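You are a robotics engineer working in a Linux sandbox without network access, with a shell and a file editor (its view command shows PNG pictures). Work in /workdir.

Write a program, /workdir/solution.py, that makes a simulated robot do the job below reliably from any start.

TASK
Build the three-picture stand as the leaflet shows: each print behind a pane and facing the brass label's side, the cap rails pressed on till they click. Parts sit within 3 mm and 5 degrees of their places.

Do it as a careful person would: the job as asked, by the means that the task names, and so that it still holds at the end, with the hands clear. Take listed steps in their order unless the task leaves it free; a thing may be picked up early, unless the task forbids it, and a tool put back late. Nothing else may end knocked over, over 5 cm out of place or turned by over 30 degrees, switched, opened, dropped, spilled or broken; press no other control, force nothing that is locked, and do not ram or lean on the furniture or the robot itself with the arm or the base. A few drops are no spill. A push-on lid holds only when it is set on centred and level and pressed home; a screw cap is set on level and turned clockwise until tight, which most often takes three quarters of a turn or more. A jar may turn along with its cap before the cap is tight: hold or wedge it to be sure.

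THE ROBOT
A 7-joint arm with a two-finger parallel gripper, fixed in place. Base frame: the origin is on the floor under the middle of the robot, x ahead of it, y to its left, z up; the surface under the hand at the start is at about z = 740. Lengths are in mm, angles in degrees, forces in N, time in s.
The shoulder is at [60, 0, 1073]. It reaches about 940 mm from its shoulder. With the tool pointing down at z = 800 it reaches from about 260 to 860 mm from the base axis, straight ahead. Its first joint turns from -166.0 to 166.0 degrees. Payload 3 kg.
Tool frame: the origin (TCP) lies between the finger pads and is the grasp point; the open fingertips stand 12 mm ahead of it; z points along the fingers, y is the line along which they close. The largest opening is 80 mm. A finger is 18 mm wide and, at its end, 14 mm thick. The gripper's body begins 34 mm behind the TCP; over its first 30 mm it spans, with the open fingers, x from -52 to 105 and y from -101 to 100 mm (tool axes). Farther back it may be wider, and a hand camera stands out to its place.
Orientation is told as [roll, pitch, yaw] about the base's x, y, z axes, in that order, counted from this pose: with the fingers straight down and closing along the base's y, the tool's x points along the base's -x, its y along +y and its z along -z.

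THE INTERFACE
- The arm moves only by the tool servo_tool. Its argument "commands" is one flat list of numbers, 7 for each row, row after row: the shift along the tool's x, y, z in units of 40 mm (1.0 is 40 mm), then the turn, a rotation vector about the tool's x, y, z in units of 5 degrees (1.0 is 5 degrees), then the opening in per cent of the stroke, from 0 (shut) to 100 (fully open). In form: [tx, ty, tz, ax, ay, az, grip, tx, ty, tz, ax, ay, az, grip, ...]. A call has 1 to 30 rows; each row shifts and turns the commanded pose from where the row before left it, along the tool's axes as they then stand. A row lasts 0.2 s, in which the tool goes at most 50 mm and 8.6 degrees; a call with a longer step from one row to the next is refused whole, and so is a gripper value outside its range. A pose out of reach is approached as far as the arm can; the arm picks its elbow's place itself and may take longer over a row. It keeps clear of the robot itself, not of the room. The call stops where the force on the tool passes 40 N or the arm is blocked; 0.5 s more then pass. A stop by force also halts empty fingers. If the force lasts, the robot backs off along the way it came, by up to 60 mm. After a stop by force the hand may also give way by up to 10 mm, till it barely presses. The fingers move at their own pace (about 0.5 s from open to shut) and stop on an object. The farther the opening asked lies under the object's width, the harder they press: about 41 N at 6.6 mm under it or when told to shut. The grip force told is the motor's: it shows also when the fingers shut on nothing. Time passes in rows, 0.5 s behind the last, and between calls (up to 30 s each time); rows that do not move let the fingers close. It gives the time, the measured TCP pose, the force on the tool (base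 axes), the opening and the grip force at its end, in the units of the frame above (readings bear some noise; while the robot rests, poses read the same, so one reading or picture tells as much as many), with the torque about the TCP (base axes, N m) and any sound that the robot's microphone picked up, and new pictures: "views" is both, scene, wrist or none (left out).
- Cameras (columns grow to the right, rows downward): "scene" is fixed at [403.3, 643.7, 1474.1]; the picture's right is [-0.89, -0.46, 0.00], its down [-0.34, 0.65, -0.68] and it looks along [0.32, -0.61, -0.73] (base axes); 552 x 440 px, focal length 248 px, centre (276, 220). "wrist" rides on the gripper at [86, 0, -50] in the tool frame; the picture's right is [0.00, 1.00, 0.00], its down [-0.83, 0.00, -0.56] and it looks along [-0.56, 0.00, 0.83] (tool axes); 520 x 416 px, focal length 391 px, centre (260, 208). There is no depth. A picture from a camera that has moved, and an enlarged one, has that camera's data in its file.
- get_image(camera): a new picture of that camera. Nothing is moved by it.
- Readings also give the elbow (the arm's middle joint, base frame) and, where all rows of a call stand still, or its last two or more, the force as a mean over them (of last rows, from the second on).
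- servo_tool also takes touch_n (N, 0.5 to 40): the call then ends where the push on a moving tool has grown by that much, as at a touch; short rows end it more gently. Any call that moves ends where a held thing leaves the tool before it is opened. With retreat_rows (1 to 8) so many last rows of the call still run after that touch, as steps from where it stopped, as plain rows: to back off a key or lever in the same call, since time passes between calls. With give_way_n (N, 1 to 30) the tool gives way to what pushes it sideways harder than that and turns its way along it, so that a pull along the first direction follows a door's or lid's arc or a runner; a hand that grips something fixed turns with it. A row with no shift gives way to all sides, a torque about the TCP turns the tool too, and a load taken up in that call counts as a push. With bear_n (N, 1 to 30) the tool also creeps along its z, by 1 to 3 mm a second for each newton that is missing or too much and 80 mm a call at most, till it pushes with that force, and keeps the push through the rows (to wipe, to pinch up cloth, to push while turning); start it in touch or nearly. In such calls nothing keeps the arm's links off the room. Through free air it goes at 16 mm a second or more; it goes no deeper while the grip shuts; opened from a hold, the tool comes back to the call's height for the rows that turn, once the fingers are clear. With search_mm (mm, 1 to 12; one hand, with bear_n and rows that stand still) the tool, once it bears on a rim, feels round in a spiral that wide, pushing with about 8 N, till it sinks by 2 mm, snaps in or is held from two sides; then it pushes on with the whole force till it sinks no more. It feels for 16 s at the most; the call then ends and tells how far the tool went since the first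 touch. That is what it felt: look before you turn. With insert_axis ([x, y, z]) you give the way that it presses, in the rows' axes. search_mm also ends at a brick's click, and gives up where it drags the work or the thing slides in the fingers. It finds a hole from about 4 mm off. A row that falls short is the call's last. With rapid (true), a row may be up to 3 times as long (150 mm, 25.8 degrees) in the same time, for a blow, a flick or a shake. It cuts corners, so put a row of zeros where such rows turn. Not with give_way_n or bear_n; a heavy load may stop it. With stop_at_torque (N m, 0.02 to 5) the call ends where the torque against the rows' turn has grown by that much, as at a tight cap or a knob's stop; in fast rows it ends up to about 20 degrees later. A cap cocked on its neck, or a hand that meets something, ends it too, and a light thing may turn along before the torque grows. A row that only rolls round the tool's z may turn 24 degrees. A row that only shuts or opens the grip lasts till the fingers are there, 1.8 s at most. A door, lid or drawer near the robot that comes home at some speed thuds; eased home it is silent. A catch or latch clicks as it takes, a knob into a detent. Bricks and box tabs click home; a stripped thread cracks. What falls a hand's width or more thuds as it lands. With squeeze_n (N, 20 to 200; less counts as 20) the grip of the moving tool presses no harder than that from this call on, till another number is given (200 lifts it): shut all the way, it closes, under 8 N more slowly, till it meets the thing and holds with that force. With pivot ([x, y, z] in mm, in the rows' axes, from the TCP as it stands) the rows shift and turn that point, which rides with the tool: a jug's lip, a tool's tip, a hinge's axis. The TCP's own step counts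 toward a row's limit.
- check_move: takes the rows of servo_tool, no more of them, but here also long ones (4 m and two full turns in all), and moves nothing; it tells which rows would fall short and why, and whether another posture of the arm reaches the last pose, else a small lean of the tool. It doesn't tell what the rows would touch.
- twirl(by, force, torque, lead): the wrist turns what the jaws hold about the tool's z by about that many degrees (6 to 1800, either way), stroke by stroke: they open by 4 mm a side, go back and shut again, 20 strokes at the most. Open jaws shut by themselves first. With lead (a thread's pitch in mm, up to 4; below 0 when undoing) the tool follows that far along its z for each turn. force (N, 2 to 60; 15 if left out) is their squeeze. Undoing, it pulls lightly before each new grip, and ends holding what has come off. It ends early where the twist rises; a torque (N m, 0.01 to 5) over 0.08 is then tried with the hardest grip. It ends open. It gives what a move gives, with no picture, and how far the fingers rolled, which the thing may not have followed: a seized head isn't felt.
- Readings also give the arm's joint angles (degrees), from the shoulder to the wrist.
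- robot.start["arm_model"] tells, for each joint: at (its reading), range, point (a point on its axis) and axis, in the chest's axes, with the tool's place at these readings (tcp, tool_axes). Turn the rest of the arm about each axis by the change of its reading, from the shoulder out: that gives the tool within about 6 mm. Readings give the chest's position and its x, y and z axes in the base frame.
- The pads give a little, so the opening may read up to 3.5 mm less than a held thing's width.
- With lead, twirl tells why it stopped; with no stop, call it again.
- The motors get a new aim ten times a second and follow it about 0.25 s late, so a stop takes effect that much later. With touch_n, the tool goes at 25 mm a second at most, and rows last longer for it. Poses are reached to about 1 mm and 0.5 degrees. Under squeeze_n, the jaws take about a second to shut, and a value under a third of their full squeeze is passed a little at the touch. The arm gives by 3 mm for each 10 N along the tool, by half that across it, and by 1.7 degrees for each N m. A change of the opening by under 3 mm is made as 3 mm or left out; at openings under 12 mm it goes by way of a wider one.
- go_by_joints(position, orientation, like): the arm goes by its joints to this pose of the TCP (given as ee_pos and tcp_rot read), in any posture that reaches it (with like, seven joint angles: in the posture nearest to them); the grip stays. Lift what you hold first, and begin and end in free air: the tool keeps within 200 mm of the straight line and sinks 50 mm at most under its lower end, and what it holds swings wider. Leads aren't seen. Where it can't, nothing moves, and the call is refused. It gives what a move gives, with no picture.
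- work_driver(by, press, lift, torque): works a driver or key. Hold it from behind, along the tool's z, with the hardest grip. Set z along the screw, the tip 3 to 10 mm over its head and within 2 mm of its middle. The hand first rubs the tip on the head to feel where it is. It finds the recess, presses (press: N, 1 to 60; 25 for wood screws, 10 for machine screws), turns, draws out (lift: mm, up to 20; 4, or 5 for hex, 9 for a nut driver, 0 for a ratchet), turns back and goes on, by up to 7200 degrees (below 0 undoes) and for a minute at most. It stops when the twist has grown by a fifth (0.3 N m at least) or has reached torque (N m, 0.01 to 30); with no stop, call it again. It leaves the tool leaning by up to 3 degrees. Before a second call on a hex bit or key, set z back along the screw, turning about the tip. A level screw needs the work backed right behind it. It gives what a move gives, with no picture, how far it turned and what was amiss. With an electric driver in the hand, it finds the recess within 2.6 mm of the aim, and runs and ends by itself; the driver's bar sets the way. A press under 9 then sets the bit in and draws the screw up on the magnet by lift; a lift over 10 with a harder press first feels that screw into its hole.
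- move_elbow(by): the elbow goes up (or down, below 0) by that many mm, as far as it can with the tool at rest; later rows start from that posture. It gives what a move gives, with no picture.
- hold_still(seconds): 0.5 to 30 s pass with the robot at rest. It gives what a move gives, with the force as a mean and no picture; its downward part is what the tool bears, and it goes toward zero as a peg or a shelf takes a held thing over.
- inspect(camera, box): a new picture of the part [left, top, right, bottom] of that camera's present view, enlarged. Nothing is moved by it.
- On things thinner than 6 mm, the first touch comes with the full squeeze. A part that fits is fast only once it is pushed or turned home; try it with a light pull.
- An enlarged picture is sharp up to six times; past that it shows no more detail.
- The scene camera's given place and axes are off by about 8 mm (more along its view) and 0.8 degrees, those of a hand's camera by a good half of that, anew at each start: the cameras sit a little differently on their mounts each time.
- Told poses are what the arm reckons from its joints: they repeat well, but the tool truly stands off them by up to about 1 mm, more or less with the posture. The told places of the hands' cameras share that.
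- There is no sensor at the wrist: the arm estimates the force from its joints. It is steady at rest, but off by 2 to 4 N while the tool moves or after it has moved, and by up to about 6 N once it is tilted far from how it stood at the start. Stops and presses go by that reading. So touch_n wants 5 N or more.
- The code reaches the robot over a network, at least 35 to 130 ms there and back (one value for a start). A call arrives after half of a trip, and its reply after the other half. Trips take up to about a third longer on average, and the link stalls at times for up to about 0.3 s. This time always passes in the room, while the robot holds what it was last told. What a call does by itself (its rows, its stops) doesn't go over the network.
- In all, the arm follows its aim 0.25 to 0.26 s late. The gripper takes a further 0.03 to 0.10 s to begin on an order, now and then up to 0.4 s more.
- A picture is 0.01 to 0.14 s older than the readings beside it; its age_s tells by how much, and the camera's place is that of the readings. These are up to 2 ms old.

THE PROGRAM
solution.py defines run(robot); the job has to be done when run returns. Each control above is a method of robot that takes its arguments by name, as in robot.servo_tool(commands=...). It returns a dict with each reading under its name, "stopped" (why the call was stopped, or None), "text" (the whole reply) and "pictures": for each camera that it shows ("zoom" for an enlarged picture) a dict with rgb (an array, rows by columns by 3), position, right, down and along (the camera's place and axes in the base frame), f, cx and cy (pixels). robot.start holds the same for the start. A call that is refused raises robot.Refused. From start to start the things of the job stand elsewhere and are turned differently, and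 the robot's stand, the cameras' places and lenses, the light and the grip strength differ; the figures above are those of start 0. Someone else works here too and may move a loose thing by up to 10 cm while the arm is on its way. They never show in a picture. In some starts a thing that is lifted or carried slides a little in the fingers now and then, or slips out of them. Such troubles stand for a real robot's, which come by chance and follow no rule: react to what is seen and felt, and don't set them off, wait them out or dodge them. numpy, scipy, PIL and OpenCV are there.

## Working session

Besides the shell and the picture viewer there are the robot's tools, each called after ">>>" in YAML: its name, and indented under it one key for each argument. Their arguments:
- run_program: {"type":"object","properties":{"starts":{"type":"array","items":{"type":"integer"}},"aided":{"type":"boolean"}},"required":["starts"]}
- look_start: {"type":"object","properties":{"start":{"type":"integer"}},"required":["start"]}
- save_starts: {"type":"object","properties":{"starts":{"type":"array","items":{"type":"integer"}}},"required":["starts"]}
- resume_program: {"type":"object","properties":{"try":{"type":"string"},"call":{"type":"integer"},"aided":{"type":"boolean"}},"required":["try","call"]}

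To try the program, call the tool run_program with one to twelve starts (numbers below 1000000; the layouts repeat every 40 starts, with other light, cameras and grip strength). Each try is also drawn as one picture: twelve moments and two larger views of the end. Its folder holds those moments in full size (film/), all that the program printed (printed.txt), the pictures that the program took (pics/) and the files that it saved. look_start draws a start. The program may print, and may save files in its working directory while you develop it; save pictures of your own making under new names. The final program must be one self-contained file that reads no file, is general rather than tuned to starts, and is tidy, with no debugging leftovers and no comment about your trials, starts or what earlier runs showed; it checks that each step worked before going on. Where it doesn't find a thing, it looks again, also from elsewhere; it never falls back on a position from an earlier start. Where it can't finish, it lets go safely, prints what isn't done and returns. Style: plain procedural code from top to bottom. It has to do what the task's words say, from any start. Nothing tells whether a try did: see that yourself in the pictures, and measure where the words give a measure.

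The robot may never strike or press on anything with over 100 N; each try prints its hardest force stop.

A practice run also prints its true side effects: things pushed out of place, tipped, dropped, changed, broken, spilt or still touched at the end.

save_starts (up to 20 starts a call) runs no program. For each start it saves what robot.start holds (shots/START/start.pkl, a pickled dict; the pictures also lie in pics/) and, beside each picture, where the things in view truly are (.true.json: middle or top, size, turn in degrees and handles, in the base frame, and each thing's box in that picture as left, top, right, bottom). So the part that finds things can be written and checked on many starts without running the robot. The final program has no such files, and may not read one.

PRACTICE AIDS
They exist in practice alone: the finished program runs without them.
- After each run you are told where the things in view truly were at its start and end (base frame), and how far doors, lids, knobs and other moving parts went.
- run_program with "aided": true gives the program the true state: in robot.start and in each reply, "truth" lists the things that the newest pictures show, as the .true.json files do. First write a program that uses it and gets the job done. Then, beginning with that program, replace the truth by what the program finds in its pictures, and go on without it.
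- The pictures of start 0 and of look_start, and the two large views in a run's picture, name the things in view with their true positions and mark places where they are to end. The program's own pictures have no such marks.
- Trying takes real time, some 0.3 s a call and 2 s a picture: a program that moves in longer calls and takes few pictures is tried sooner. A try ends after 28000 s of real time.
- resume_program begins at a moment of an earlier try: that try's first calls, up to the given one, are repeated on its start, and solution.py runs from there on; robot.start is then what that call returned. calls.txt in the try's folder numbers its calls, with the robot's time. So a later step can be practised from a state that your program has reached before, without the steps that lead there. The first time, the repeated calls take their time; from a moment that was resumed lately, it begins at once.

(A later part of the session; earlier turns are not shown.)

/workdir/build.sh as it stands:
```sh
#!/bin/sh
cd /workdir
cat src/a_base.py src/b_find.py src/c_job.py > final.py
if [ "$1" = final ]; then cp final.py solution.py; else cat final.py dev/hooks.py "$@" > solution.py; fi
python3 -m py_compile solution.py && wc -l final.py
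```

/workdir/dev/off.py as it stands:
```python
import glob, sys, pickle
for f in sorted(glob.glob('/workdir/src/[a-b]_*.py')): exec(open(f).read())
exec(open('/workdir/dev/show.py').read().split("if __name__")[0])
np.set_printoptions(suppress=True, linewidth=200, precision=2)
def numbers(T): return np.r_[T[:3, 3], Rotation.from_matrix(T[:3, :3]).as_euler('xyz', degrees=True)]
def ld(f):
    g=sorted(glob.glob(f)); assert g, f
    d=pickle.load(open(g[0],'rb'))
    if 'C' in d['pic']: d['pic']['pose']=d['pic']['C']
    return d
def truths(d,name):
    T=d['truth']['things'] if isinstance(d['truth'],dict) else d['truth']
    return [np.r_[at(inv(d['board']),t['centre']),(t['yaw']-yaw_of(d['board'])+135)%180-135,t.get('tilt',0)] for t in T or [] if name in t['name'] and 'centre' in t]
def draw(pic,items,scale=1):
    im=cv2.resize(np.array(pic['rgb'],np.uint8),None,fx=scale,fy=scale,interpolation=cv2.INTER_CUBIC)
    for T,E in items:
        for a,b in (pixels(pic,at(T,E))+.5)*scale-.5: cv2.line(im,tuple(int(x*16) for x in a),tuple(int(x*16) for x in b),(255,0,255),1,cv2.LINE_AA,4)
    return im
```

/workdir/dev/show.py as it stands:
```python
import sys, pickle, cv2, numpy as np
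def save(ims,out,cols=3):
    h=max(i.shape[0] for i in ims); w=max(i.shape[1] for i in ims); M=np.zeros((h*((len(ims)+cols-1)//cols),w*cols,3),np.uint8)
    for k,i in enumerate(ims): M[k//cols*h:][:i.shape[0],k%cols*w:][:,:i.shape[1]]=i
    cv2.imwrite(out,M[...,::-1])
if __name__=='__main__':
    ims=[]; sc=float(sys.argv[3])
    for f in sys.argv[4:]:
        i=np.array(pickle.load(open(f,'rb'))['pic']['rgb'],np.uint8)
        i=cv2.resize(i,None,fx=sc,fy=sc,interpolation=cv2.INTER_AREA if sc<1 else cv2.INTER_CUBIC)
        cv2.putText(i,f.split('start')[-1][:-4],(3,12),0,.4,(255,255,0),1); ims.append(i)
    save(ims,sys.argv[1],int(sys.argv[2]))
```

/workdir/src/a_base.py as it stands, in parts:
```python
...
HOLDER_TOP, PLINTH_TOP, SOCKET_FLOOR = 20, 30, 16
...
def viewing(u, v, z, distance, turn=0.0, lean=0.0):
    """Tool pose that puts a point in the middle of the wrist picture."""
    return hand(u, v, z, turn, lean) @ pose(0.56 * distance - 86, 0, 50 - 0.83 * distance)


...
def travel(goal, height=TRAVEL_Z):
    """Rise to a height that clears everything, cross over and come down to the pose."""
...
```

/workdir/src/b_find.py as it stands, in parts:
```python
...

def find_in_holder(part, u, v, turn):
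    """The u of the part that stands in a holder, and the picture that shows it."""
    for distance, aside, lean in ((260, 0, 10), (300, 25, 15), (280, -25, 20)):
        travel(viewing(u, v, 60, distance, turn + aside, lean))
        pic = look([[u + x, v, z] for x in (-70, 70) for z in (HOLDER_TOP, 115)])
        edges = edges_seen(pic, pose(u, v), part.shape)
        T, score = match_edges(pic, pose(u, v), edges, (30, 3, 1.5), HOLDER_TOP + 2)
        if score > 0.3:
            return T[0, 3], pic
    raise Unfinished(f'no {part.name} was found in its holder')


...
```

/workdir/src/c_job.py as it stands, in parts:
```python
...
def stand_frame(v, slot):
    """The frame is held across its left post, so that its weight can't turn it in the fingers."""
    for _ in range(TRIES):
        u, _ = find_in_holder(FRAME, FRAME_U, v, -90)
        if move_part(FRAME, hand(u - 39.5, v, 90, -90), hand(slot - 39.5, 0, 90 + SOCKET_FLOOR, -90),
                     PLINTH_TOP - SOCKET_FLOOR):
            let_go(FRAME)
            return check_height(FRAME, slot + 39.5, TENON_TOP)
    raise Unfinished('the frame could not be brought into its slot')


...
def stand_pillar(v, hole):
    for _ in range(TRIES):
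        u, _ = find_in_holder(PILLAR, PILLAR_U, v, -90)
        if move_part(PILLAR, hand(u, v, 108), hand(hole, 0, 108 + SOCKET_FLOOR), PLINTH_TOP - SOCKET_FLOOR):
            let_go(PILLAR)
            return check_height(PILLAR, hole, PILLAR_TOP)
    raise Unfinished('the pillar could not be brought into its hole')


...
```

>>> run_program:
  starts: [0,5]
  aided: true

```text
start 0: the program crashed; ended at 303 s after 202 calls; force stops 0; side effects: none; picture: runs/018_start0/film.png
truly, at the start (base frame, mm): grooved gilt frame middle [737.0, -180.0, 808.0], turned -90.0 degrees; red flower print middle [628.0, 350.0, 799.0], turned -90.0 degrees; acrylic pane middle [738.0, 460.0, 799.0], turned -90.0 degrees; grooved gilt frame middle [627.0, -180.0, 808.0], turned -90.0 degrees; blue flower print middle [518.0, 350.0, 799.0], turned -90.0 degrees; acrylic pane middle [628.0, 460.0, 799.0], turned -90.0 degrees; grooved gilt frame middle [517.0, -180.0, 808.0], turned -90.0 degrees; yellow flower print middle [738.0, 350.0, 799.0], turned -90.0 degrees; acrylic pane middle [518.0, 460.0, 799.0], turned -90.0 degrees; brass pillar middle [707.0, -290.0, 810.0], turned -90.0 degrees; brass pillar middle [607.0, -290.0, 810.0], turned -90.0 degrees; cap rail middle [528.0, 216.0, 756.0], turned 107.0 degrees; cap rail middle [539.0, 64.0, 756.0], turned 57.0 degrees; cap rail middle [532.0, -58.0, 756.0], turned -38.0 degrees; mantel job board middle [627.0, 85.0, 754.0], turned -90.0 degrees; walnut plinth middle [682.0, 85.0, 764.0], turned -90.0 degrees
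truly, at the end (base frame, mm): acrylic pane middle [738.0, 460.0, 799.0], turned -90.0 degrees; brass pillar middle [707.0, -290.0, 810.0], turned -90.0 degrees; brass pillar middle [607.0, -290.0, 810.0], turned -90.0 degrees; cap rail middle [528.0, 216.0, 756.0], turned 107.0 degrees; cap rail middle [539.0, 64.0, 756.0], turned 57.0 degrees; walnut plinth middle [682.0, 85.0, 764.0], turned -90.0 degrees; yellow shirt middle [924.0, 609.0, 776.0], its own corners (two of the hem, then the upper outer ends) [[819.0, 594.0, 746.0], [908.0, 569.0, 746.0], [993.0, 548.0, 752.0], [853.0, 665.0, 745.0]], the middle of its top edge [1025.0, 659.0, 752.0], 21% lying open; shirt tray middle [922.0, 605.0, 785.0], turned -90.0 degrees; mantel job board middle [627.0, 85.0, 754.0], turned -90.0 degrees
Traceback (most recent call last):
  File "solution.py", line 774, in run
    _run(_Robot(robot))
    ~~~~^^^^^^^^^^^^^^^
  File "solution.py", line 707, in run
    slide_in_sheet(PANE_U, v, slot)
    ~~~~~~~~~~~~~~^^^^^^^^^^^^^^^^^
  File "solution.py", line 760, in g
    r = f(*a, **k)
  File "solution.py", line 601, in slide_in_sheet
    u, pic = find_in_holder(SHEET, column, v, -45)
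             ~~~~~~~~~~~~~~^^^^^^^^^^^^^^^^^^^^^^^
  File "solution.py", line 473, in find_in_holder
    T, score = match_edges(pic, pose(u, v), edges, (30, 3, 1.5), HOLDER_TOP + 2)
               ~~~~~~~~~~~^^^^^^^^^^^^^^^^^^^^^^^^^^^^^^^^^^^^^^^^^^^^^^^^^^^^^^
  File "solution.py", line 764, in g
    n, t = min(_things(), key=lambda t: np.linalg.norm(t[1][:2] - r[0][:2, 3])); more = f'd{_n[0]:03d} truth {n} {t}'
               ~~~~~~~^^
  File "solution.py", line 736, in _things
    return [(t['name'], np.r_[at(inv(state.board), t['centre']), (t['yaw']-yaw_of(state.board)+135) % 180-135, t.get('tilt', 0)]) for t in T or [] if 'centre' in t]
                                                                  ~^^^^^^^
KeyError: 'yaw'

start 5: the program crashed; ended at 304 s after 192 calls; force stops 0; side effects: none; picture: runs/018_start5/film.png
truly, at the start (base frame, mm): grooved gilt frame middle [719.0, 394.0, 808.0], turned -45.0 degrees; red flower print middle [268.0, 692.0, 799.0], turned -45.0 degrees; acrylic pane middle [268.0, 847.0, 799.0], turned -45.0 degrees; grooved gilt frame middle [641.0, 316.0, 808.0], turned -45.0 degrees; blue flower print middle [190.0, 614.0, 799.0], turned -45.0 degrees; acrylic pane middle [190.0, 770.0, 799.0], turned -45.0 degrees; grooved gilt frame middle [564.0, 238.0, 808.0], turned -45.0 degrees; yellow flower print middle [345.0, 770.0, 799.0], turned -45.0 degrees; acrylic pane middle [112.0, 692.0, 799.0], turned -45.0 degrees; brass pillar middle [776.0, 295.0, 810.0], turned -45.0 degrees; brass pillar middle [705.0, 224.0, 810.0], turned -45.0 degrees; cap rail middle [302.0, 528.0, 756.0], turned -41.0 degrees; cap rail middle [406.0, 433.0, 756.0], turned -153.0 degrees; cap rail middle [456.0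, 356.0, 756.0], turned -171.0 degrees; mantel job board middle [454.0, 503.0, 754.0], turned -45.0 degrees; walnut plinth middle [493.0, 542.0, 764.0], turned -45.0 degrees
truly, at the end (base frame, mm): grooved gilt frame middle [420.0, 614.0, 824.0], turned -45.0 degrees; red flower print middle [422.0, 616.0, 832.0], turned -45.0 degrees; acrylic pane middle [268.0, 847.0, 799.0], turned -45.0 degrees; grooved gilt frame middle [493.0, 542.0, 824.0], turned -45.0 degrees; blue flower print middle [495.0, 544.0, 832.0], turned -45.0 degrees; acrylic pane middle [492.0, 541.0, 832.0], turned -45.0 degrees; grooved gilt frame middle [565.0, 470.0, 824.0], turned -45.0 degrees; acrylic pane middle [419.0, 613.0, 832.0], turned -45.0 degrees; brass pillar middle [776.0, 295.0, 810.0], turned -45.0 degrees; brass pillar middle [705.0, 224.0, 810.0], turned -45.0 degrees; cap rail middle [302.0, 528.0, 756.0], turned -41.0 degrees; cap rail middle [406.0, 433.0, 756.0], turned -153.0 degrees; cap rail middle [456.0, 356.0, 756.0], turned -171.0 degrees; walnut plinth middle [493.0, 542.0, 764.0], turned -45.0 degrees; yellow shirt middle [294.0, 1084.0, 776.0], its own corners (two of the hem, then the upper outer ends) [[230.0, 999.0, 746.0], [310.0, 1044.0, 746.0], [386.0, 1090.0, 752.0], [204.0, 1074.0, 745.0]], the middle of its top edge [330.0, 1191.0, 752.0], 21% lying open; shirt tray middle [295.0, 1080.0, 785.0], turned -45.0 degrees
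Traceback (most recent call last):
  File "solution.py", line 774, in run
    _run(_Robot(robot))
    ~~~~^^^^^^^^^^^^^^^
  File "solution.py", line 707, in run
    slide_in_sheet(PANE_U, v, slot)
    ~~~~~~~~~~~~~~^^^^^^^^^^^^^^^^^
  File "solution.py", line 760, in g
    r = f(*a, **k)
  File "solution.py", line 601, in slide_in_sheet
    u, pic = find_in_holder(SHEET, column, v, -45)
             ~~~~~~~~~~~~~~^^^^^^^^^^^^^^^^^^^^^^^
  File "solution.py", line 473, in find_in_holder
    T, score = match_edges(pic, pose(u, v), edges, (30, 3, 1.5), HOLDER_TOP + 2)
               ~~~~~~~~~~~^^^^^^^^^^^^^^^^^^^^^^^^^^^^^^^^^^^^^^^^^^^^^^^^^^^^^^
  File "solution.py", line 764, in g
    n, t = min(_things(), key=lambda t: np.linalg.norm(t[1][:2] - r[0][:2, 3])); more = f'd{_n[0]:03d} truth {n} {t}'
               ~~~~~~~^^
  File "solution.py", line 736, in _things
    return [(t['name'], np.r_[at(inv(state.board), t['centre']), (t['yaw']-yaw_of(state.board)+135) % 180-135, t.get('tilt', 0)]) for t in T or [] if 'centre' in t]
                                                                  ~^^^^^^^
KeyError: 'yaw'
```

```bash
cd /workdir && sed -i "s/for t in T or \[\] if 'centre' in t\]/for t in T or [] if 'centre' in t and 'yaw' in t]/" dev/hooks.py dev/off.py && ./build.sh && cut -c1-230 runs/018_start0/log.txt; echo; grep -E "match_edges|!!|measure" runs/018_start5/log.txt | cut -c1-200
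```

```text
717 final.py
[0 #1] >> measure_plinth
[32 #28]    measure_plinth -> None [681.9  85.2 748.9   0.    0.  -90. ] mount [-2.5 -0.4  6.7  0.2 -0.7  0.3]
[32 #28] >> stand_frame -165 102
[37 #31]    match_edges [ 265. -165.    0.    0.    0.    0.] -> ([ 264.9 -165.5    0.     0.     0.    -0.2], 0.51) d010 truth grooved gilt frame [ 265.1 -165.    59.1   -0.     0. ]
[44 #36]    take frame [ 225.4 -165.    90.    -0.     0.   -90. ] -> True tool [ 225.4 -165.6  114.8    0.2   -0.2  -90. ] F [ 0.8  0.7 -3.2] w 12.6
[55 #43]    lower [ 62.5   0.  106.   -0.    0.  -90. ] 39 -> -0.44 tool [ 62.4   0.  105.6   0.1  -0.1 -90. ] F [ 1.  -2.   1.9] w 12.6
[55 #43]    seat frame [ 62.5   0.  106.   -0.    0.  -90. ] 14 -> True 
[63 #49]    check_height frame 141.50 134 -> None 
[63 #49]    stand_frame -165 102 -> None 
[63 #49] >> stand_frame -55 0
[66 #52]    match_edges [265. -55.   0.   0.   0.   0.] -> ([265.1 -55.    0.    0.    0.   -0.2], 0.52) d011 truth grooved gilt frame [265.1 -55.   59.1  -0.    0. ]
[76 #60]    take frame [225.6 -55.   90.   -0.    0.  -90. ] -> True tool [225.3 -55.1 115.2  -0.   -0.1 -89.9] F [ 0.4  0.8 -2.7] w 12.6
[83 #63]    lower [-39.5   0.  106.   -0.    0.  -90. ] 39 -> -0.04 tool [-39.8  -0.  106.    0.   -0.2 -89.9] F [-2.2 -0.4  2.5] w 12.6
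[83 #63]    seat frame [-39.5   0.  106.   -0.    0.  -90. ] 14 -> True 
[91 #69]    check_height frame 39.50 134 -> None 
[91 #69]    stand_frame -55 0 -> None 
[91 #69] >> stand_frame 55 -102
[95 #72]    match_edges [265.  55.   0.   0.   0.   0.] -> ([264.9  54.4   0.    0.    0.    0. ], 0.57) d012 truth grooved gilt frame [265.2  55.   59.1  -0.    0. ]
[102 #77]    take frame [225.4  55.   90.   -0.    0.  -90. ] -> True tool [225.8  55.  115.4  -0.    0.1 -90. ] F [-0.1  0.4 -2.4] w 12.6
[112 #82]    lower [-141.5    0.   106.    -0.     0.   -90. ] 39 -> -0.34 tool [-141.8    0.6  105.7   -0.     0.   -90. ] F [ 0.1 -0.8  5.9] w 12.6
[112 #82]    seat frame [-141.5    0.   106.    -0.     0.   -90. ] 14 -> True 
[120 #88]    check_height frame -62.50 134 -> None 
[120 #88]    stand_frame 55 -102 -> None 
[120 #88] >> slide_in_sheet -265 -165
[124 #91]    match_edges [-265. -165.    0.    0.    0.    0.] -> ([-266.3 -161.9    0.     0.     0.     0.2], 0.62) d013 truth blue flower print [-264.9 -163.7   50.1   -0.     2. ]
[124 #91]    flower_colour pic -266.30 -165 -> blue 
[133 #96]    take sheet [-266.3 -165.    90.    -0.     0.     0. ] -> True tool [-266.2 -165.2  114.    -0.1   -0.1    0.1] F [-0.7 -0.1 -1.1] w 1.4
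[145 #100]    lower [  0.    2.2 123.   -0.    0.    0. ] 118 -> -0.84 tool [ -0.6   2.6 122.2  -0.    0.    0.1] F [0.4 0.2 6.6] w 1.4
[145 #100]    seat sheet [  0.    2.2 123.   -0.    0.    0. ] 93 -> True 
[153 #106]    check_height sheet 0 133 -> None 
[153 #106]    slide_in_sheet -265 -165 -> None 
[153 #106] >> slide_in_sheet -265 -55
[156 #109]    match_edges [-265.  -55.    0.    0.    0.    0.] -> ([-265.8  -52.3    0.     0.     0.     0.4], 0.63) d014 truth red flower print [-264.9  -53.7   50.1   -0.     2. ]
[156 #109]    flower_colour pic -265.79 -55 -> red 
[164 #113]    take sheet [-265.8  -55.    90.    -0.     0.     0. ] -> True tool [-265.2  -55.2  113.8   -0.    -0.2    0.2] F [-1.3  1.8 -1.3] w 1.4
[172 #119]    lower [-102.     2.2  123.    -0.     0.     0. ] 118 -> 92.26 tool [-101.7    2.6  215.3   -0.    -0.2    0.2] F [-1.  -1.2  1.8] w 1.4
[175 #121]    lower [-102.     7.2  123.    -0.     0.     0. ] 113 -> 92.36 tool [-102.1    7.   215.4   -0.    -0.2    0.2] F [0.8 1.6 1.6] w 1.4
[177 #123]    lower [-102.     2.2  123.    -0.     0.     0. ] 97 -> 92.16 tool [-101.9    2.3  215.2   -0.    -0.2    0.2] F [-0.5  0.5 -0.5] w 1.4
[186 #127]    lower [-102.     2.9  123.    -0.     0.     0. ] 97 -> -0.74 tool [-102.     2.9  122.3   -0.    -0.2    0.2] F [0.3 0.5 1.8] w 1.4
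[186 #127]    seat sheet [-102.     2.2  123.    -0.     0.     0. ] 93 -> True 
[193 #133]    check_height sheet -102 133 -> None 
[193 #133]    slide_in_sheet -265 -55 -> None 
[193 #133] >> slide_in_sheet -265 55
[196 #136]    match_edges [-265.   55.    0.    0.    0.    0.] -> ([-265.7   57.6    0.     0.     0.     0.4], 0.57) d015 truth yellow flower print [-264.8   56.3   50.1   -0.     2. ]
[196 #136]    flower_colour pic -265.65 55 -> yellow 
[205 #141]    take sheet [-265.7   55.    90.    -0.     0.     0. ] -> True tool [-265.9   55.3  115.5    0.1    0.2    0.1] F [ 0.8  0.8 -0.2] w 1.4
[212 #144]    lower [102.    2.2 123.   -0.    0.    0. ] 118 -> 92.46 tool [102.1   2.9 215.5   0.3  -0.5   0.2] F [ 1.7  0.3 -0.9] w 1.4
[215 #146]    lower [102.    7.2 123.   -0.    0.    0. ] 113 -> 93.26 tool [102.4   8.1 216.3  -0.    0.    0.2] F [-0.5 -0.5  2.3] w 1.4
[218 #149]    lower [102.    2.2 123.   -0.    0.    0. ] 97.26 -> 92.76 tool [102.5   2.6 215.8  -0.   -0.1   0.2] F [1.2 1.3 1.5] w 1.4
[221 #151]    lower [102.    2.9 123.   -0.    0.    0. ] 97.26 -> 92.56 tool [102.5   3.6 215.6   0.2  -0.2   0.2] F [-0.5  0.3  0.3] w 1.4
[223 #153]    lower [102.    1.5 123.   -0.    0.    0. ] 97.26 -> 92.66 tool [102.4   1.6 215.7   0.2  -0.2   0.2] F [-0.9  0.5 -0.6] w 1.4
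[225 #155]    lower [103.3   2.2 123.   -0.    0.    0. ] 97.26 -> 92.66 tool [103.3   2.3 215.7   0.2  -0.2   0.2] F [-1.5  0.4  0.9] w 1.4
[232 #157]    lower [100.7   2.2 123.   -0.    0.    0. ] 97.26 -> 0.06 tool [101.2   2.8 123.1   0.2  -0.1   0.2] F [ 1.  -0.3  0.5] w 1.4
[232 #157]    seat sheet [102.    2.2 123.   -0.    0.    0. ] 93 -> True 
[239 #163]    check_height sheet 102 133 -> None 
[239 #163]    slide_in_sheet -265 55 -> None 
[239 #163] >> slide_in_sheet -375 -165 -102
[244 #166]    match_edges [-375. -165.    0.    0.    0.    0.] -> ([-376.8 -162.3    0.     0.     0.    -0.4], 0.58) d016 truth acrylic pane [-374.9 -163.7   50.1   -0.     2. ]
[254 #174]    take sheet [-376.8 -165.    90.    -0.     0.     0. ] -> True tool [-376.7 -164.7  115.    -0.    -0.1    0.1] F [-0.3  1.  -3.5] w 1.4
[264 #177]    lower [-102.    -2.2  150.    -0.     0.     0. ] 91 -> -2.14 tool [-102.1   -2.1  147.9   -0.     0.1    0.1] F [-0.9 -0.6  1.6] w 1.4
[264 #177]    seat sheet [-102.    -2.2  150.    -0.     0.     0. ] 66 -> True 
[271 #183]    check_height sheet -102 133 -> None 
[271 #183]    slide_in_sheet -375 -165 -102 -> None 
[271 #183] >> slide_in_sheet -375 -55 0
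[274 #186]    match_edges [-375.  -55.    0.    0.    0.    0.] -> ([-376.5  -52.     0.     0.     0.    -0.6], 0.57) d017 truth acrylic pane [-374.9  -53.7   50.1   -0.     1. ]
[282 #190]    take sheet [-376.5  -55.    90.    -0.     0.     0. ] -> True tool [-376.4  -55.6  114.6   -0.    -0.2    0.2] F [ 1.6  0.8 -0.2] w 1.4
[292 #193]    lower [  0.   -2.2 150.   -0.    0.    0. ] 91 -> -1.34 tool [ -0.7  -2.3 148.7  -0.   -0.2   0.2] F [0.5 0.4 2. ] w 1.4
[292 #193]    seat sheet [  0.   -2.2 150.   -0.    0.    0. ] 66 -> True 
[300 #199]    check_height sheet 0 133 -> None 
[300 #199]    slide_in_sheet -375 -55 0 -> None 
[300 #199] >> slide_in_sheet -375 55 102

[0 #1] >> measure_plinth
[33 #28]    measure_plinth -> None [491.7 543.  749.3   0.    0.  -44.8] mount [ 3.8  3.5 -3.4  0.2 -0.3  0.3]
[38 #31]    match_edges [ 265. -165.    0.    0.    0.    0.] -> ([ 264.5 -165.7    0.     0.     0.    -0.3], 0.55) d010 truth grooved gilt frame [ 266.2 -165.5   58.7   -0.2    0. ]
[66 #49]    match_edges [265. -55.   0.   0.   0.   0.] -> ([264.9 -56.    0.    0.    0.   -0.2], 0.51) d011 truth grooved gilt frame [265.9 -55.9  58.7  -0.2   0. ]
[93 #66]    match_edges [265.  55.   0.   0.   0.   0.] -> ([264.9  53.7   0.    0.    0.    0. ], 0.52) d012 truth grooved gilt frame [266.3  54.4  58.7  -0.2   0. ]
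[121 #82]    match_edges [-265. -165.    0.    0.    0.    0.] -> ([-266.  -162.1    0.     0.     0.     0.4], 0.62) d013 truth blue flower print [-264.1 -162.1   49.7   -0.2    2. ]
[155 #103]    match_edges [-265.  -55.    0.    0.    0.    0.] -> ([-265.6  -52.     0.     0.     0.     0.4], 0.60) d014 truth red flower print [-263.7  -51.8   49.7   -0.2    2. ]
[185 #120]    match_edges [-265.   55.    0.    0.    0.    0.] -> ([-265.5   58.     0.     0.     0.     0.3], 0.52) d015 truth yellow flower print [-264.    57.8   49.7   -0.2    2. ]
[209 #137]    match_edges [-265. -165.    0.    0.    0.    0.] -> ([-263.2 -164.1    0.     0.     0.     0.2], 0.66) d016 truth yellow flower print [-262.7 -163.6   49.7   -0.2    0. ]
[242 #155]    match_edges [-375. -165.    0.    0.    0.    0.] -> ([-375.1 -161.8    0.     0.     0.    -0.2], 0.55) d017 truth acrylic pane [-374.4 -161.7   49.7   -0.2    2. ]
[273 #174]    match_edges [-375.  -55.    0.    0.    0.    0.] -> ([-375.5  -51.2    0.     0.     0.     0.2], 0.52) d018 truth acrylic pane [-374.   -51.4   49.7   -0.2    2. ]
```

```bash
cd /workdir && python3 dev/show.py /tmp/a.png 4 0.7 $(ls runs/018_start0/d0{10,11,12,13,14,15,16,17,18}* runs/018_start5/d0{13,15,17}*)
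```

```text
(no output)
```

View /tmp/a.png

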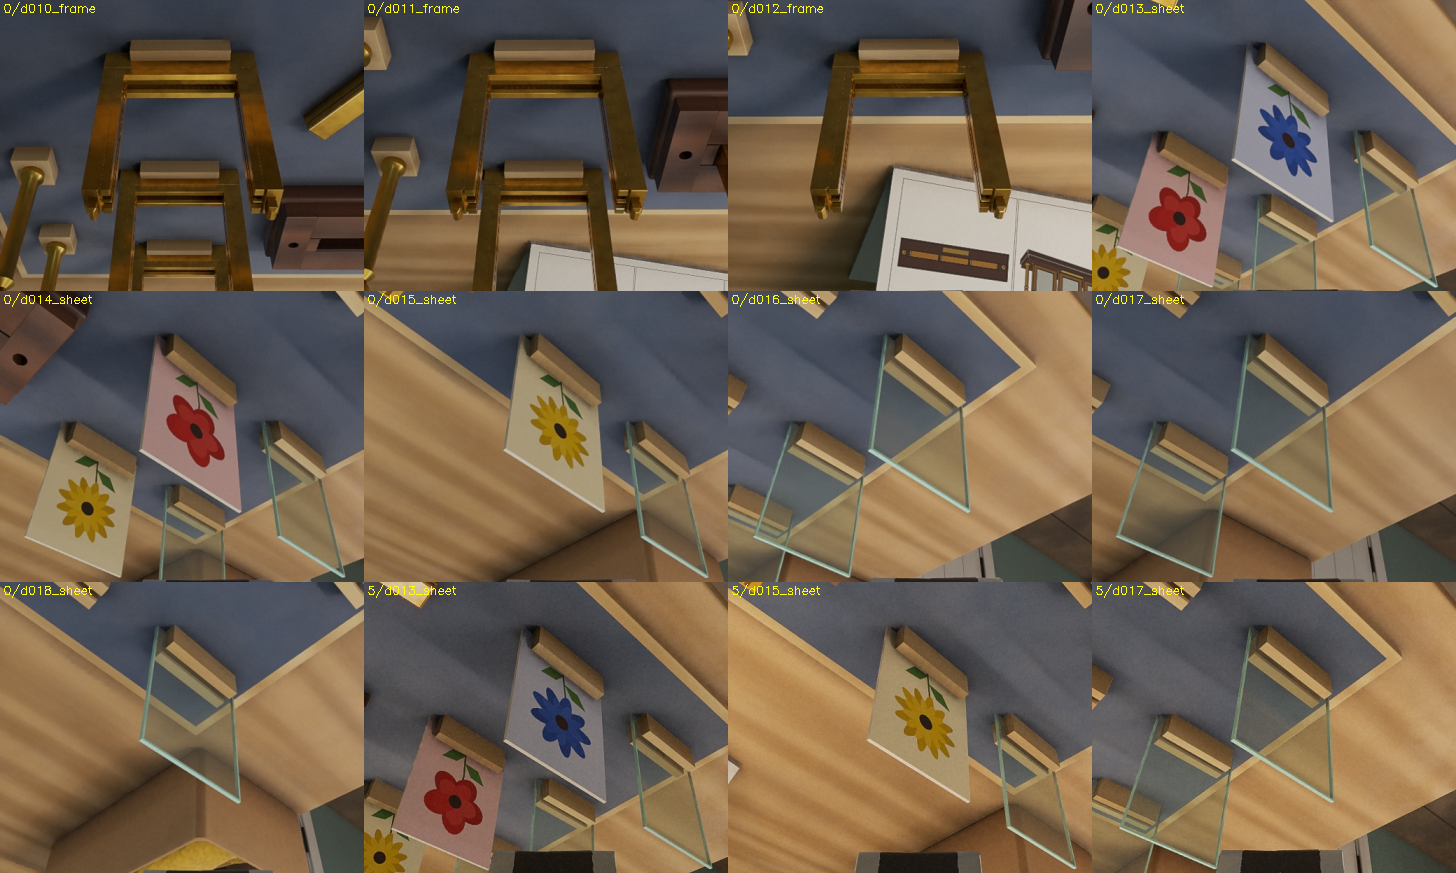

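```bash
cd /workdir && python3 - <<'E'
s=open('src/b_find.py').read()
s=s.replace("def find_in_holder(part, u, v, turn):","def find_in_holder(part, u, v):")
s=s.replace("""    for distance, aside, lean in ((260, 0, 10), (300, 25, 15), (280, -25, 20)):
        travel(viewing(u, v, 60, distance, turn + aside, lean))""","""    for view in ((250, -90, 10), (290, -70, 15), (290, -110, 20)):
        travel(viewing(u, v, 60, *view))""")
s=s.replace("(30, 3, 1.5), HOLDER_TOP + 2)","(30, 4.5, 1.5), HOLDER_TOP + 2)")
open('src/b_find.py','w').write(s)
s=open('src/c_job.py').read()
s=s.replace("FRAME_U, v, -90)","FRAME_U, v)").replace("column, v, -45)","column, v)").replace("PILLAR_U, v, -90)","PILLAR_U, v)")
open('src/c_job.py','w').write(s)
E
./build.sh
```

```text
717 final.py
```

>>> run_program:
  starts: [0,5,2]
  aided: true

```text
start 0: the program ran to its end; ended at 602 s after 406 calls; force stops 0; side effects: none; picture: runs/019_start0/film.png
truly, at the start (base frame, mm): grooved gilt frame middle [737.0, -180.0, 808.0], turned -90.0 degrees; red flower print middle [628.0, 350.0, 799.0], turned -90.0 degrees; acrylic pane middle [738.0, 460.0, 799.0], turned -90.0 degrees; grooved gilt frame middle [627.0, -180.0, 808.0], turned -90.0 degrees; blue flower print middle [518.0, 350.0, 799.0], turned -90.0 degrees; acrylic pane middle [628.0, 460.0, 799.0], turned -90.0 degrees; grooved gilt frame middle [517.0, -180.0, 808.0], turned -90.0 degrees; yellow flower print middle [738.0, 350.0, 799.0], turned -90.0 degrees; acrylic pane middle [518.0, 460.0, 799.0], turned -90.0 degrees; brass pillar middle [707.0, -290.0, 810.0], turned -90.0 degrees; brass pillar middle [607.0, -290.0, 810.0], turned -90.0 degrees; cap rail middle [528.0, 216.0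, 756.0], turned 107.0 degrees; cap rail middle [539.0, 64.0, 756.0], turned 57.0 degrees; cap rail middle [532.0, -58.0, 756.0], turned -38.0 degrees; mantel job board middle [627.0, 85.0, 754.0], turned -90.0 degrees; walnut plinth middle [682.0, 85.0, 764.0], turned -90.0 degrees
truly, at the end (base frame, mm): grooved gilt frame middle [682.0, 187.0, 824.0], turned -90.0 degrees; red flower print middle [684.0, 187.0, 832.0], turned -90.0 degrees; acrylic pane middle [680.0, -17.0, 832.0], turned -90.0 degrees; grooved gilt frame middle [682.0, 85.0, 824.0], turned -90.0 degrees; blue flower print middle [685.0, 85.0, 832.0], turned -90.0 degrees; acrylic pane middle [680.0, 85.0, 832.0], turned -90.0 degrees; grooved gilt frame middle [682.0, -17.0, 824.0], turned -90.0 degrees; yellow flower print middle [685.0, -17.0, 832.0], turned -90.0 degrees; acrylic pane middle [680.0, 187.0, 832.0], turned -90.0 degrees; brass pillar middle [707.0, -290.0, 810.0], turned -90.0 degrees; brass pillar middle [632.0, -231.0, 758.0], turned 124.0 degrees; cap rail middle [682.0, 187.0, 883.0], turned 90.0 degrees; cap rail middle [682.0, 85.0, 883.0], turned 90.0 degrees; cap rail middle [682.0, -17.0, 883.0], turned 90.0 degrees; mantel job board middle [627.0, 85.0, 754.0], turned -90.0 degrees; walnut plinth middle [682.0, 85.0, 764.0], turned -90.0 degrees
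Stopped: the pillar could not be brought into its hole. Not done: pillars.
t470 pillar lower 13.69
t474 pillar lower 13.99
t476 pillar lower 13.69
t478 pillar lower 13.79
t480 pillar lower 13.79
t483 pillar lower 13.59
t485 pillar lower 13.69
t487 pillar lower 13.79
t490 pillar lower 13.79
t492 pillar lower 13.69
t495 pillar lower 13.59
t497 pillar lower 13.19
t499 pillar lower 13.19
t502 pillar lower 13.19

start 5: the program ran to its end; ended at 588 s after 370 calls; force stops 0; side effects: none; picture: runs/019_start5/film.png
truly, at the start (base frame, mm): grooved gilt frame middle [719.0, 394.0, 808.0], turned -45.0 degrees; red flower print middle [268.0, 692.0, 799.0], turned -45.0 degrees; acrylic pane middle [268.0, 847.0, 799.0], turned -45.0 degrees; grooved gilt frame middle [641.0, 316.0, 808.0], turned -45.0 degrees; blue flower print middle [190.0, 614.0, 799.0], turned -45.0 degrees; acrylic pane middle [190.0, 770.0, 799.0], turned -45.0 degrees; grooved gilt frame middle [564.0, 238.0, 808.0], turned -45.0 degrees; yellow flower print middle [345.0, 770.0, 799.0], turned -45.0 degrees; acrylic pane middle [112.0, 692.0, 799.0], turned -45.0 degrees; brass pillar middle [776.0, 295.0, 810.0], turned -45.0 degrees; brass pillar middle [705.0, 224.0, 810.0], turned -45.0 degrees; cap rail middle [302.0, 528.0, 756.0], turned -41.0 degrees; cap rail middle [406.0, 433.0, 756.0], turned -153.0 degrees; cap rail middle [456.0, 356.0, 756.0], turned -171.0 degrees; mantel job board middle [454.0, 503.0, 754.0], turned -45.0 degrees; walnut plinth middle [493.0, 542.0, 764.0], turned -45.0 degrees
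truly, at the end (base frame, mm): grooved gilt frame middle [421.0, 615.0, 824.0], turned -45.0 degrees; red flower print middle [423.0, 616.0, 832.0], turned -45.0 degrees; acrylic pane middle [564.0, 469.0, 832.0], turned -45.0 degrees; grooved gilt frame middle [493.0, 543.0, 824.0], turned -45.0 degrees; blue flower print middle [495.0, 544.0, 832.0], turned -45.0 degrees; acrylic pane middle [491.0, 541.0, 832.0], turned -45.0 degrees; grooved gilt frame middle [565.0, 470.0, 824.0], turned -45.0 degrees; yellow flower print middle [567.0, 472.0, 832.0], turned -45.0 degrees; acrylic pane middle [420.0, 613.0, 832.0], turned -45.0 degrees; brass pillar middle [613.0, 422.0, 826.0], turned -45.0 degrees; brass pillar middle [373.0, 662.0, 826.0], turned -45.0 degrees; cap rail middle [421.0, 615.0, 883.0], turned -45.0 degrees; cap rail middle [493.0, 543.0, 883.0], turned -45.0 degrees; cap rail middle [565.0, 470.0, 883.0], turned -45.0 degrees; mantel job board middle [454.0, 504.0, 754.0], turned -45.0 degrees; walnut plinth middle [493.0, 542.0, 764.0], turned -45.0 degrees
The stand is built.
t58 frame lower 10.41
t62 frame lower 14.11
t68 frame lower 10.51
t71 frame lower 11.41

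start 2: the program ran to its end; ended at 463 s after 295 calls; force stops 0; side effects: none; picture: runs/019_start2/film.png
truly, at the start (base frame, mm): grooved gilt frame middle [613.0, 288.0, 808.0], turned -45.0 degrees; red flower print middle [161.0, 586.0, 799.0], turned -45.0 degrees; acrylic pane middle [161.0, 741.0, 799.0], turned -45.0 degrees; grooved gilt frame middle [535.0, 210.0, 808.0], turned -45.0 degrees; blue flower print middle [84.0, 508.0, 799.0], turned -45.0 degrees; acrylic pane middle [84.0, 664.0, 799.0], turned -45.0 degrees; grooved gilt frame middle [457.0, 132.0, 808.0], turned -45.0 degrees; yellow flower print middle [239.0, 664.0, 799.0], turned -45.0 degrees; acrylic pane middle [6.0, 586.0, 799.0], turned -45.0 degrees; brass pillar middle [670.0, 189.0, 810.0], turned -45.0 degrees; brass pillar middle [599.0, 118.0, 810.0], turned -45.0 degrees; cap rail middle [176.0, 428.0, 756.0], turned -161.0 degrees; cap rail middle [284.0, 334.0, 756.0], turned -48.0 degrees; cap rail middle [386.0, 225.0, 756.0], turned 102.0 degrees; walnut plinth middle [387.0, 436.0, 764.0], turned -45.0 degrees; mantel job board middle [348.0, 397.0, 754.0], turned -45.0 degrees
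truly, at the end (base frame, mm): grooved gilt frame middle [314.0, 509.0, 824.0], turned -45.0 degrees; red flower print middle [316.0, 510.0, 832.0], turned -45.0 degrees; acrylic pane middle [457.0, 363.0, 832.0], turned -45.0 degrees; grooved gilt frame middle [387.0, 437.0, 824.0], turned -45.0 degrees; blue flower print middle [389.0, 439.0, 832.0], turned -45.0 degrees; acrylic pane middle [385.0, 435.0, 832.0], turned -45.0 degrees; grooved gilt frame middle [459.0, 364.0, 824.0], turned -45.0 degrees; yellow flower print middle [460.0, 366.0, 832.0], turned -45.0 degrees; acrylic pane middle [312.0, 507.0, 832.0], turned -45.0 degrees; brass pillar middle [507.0, 316.0, 826.0], turned -45.0 degrees; brass pillar middle [267.0, 557.0, 826.0], turned -45.0 degrees; cap rail middle [314.0, 509.0, 883.0], turned -45.0 degrees; cap rail middle [387.0, 437.0, 883.0], turned -45.0 degrees; cap rail middle [459.0, 364.0, 883.0], turned 135.0 degrees; mantel job board middle [348.0, 397.0, 754.0], turned -45.0 degrees; walnut plinth middle [387.0, 436.0, 764.0], turned -45.0 degrees
The stand is built.
```

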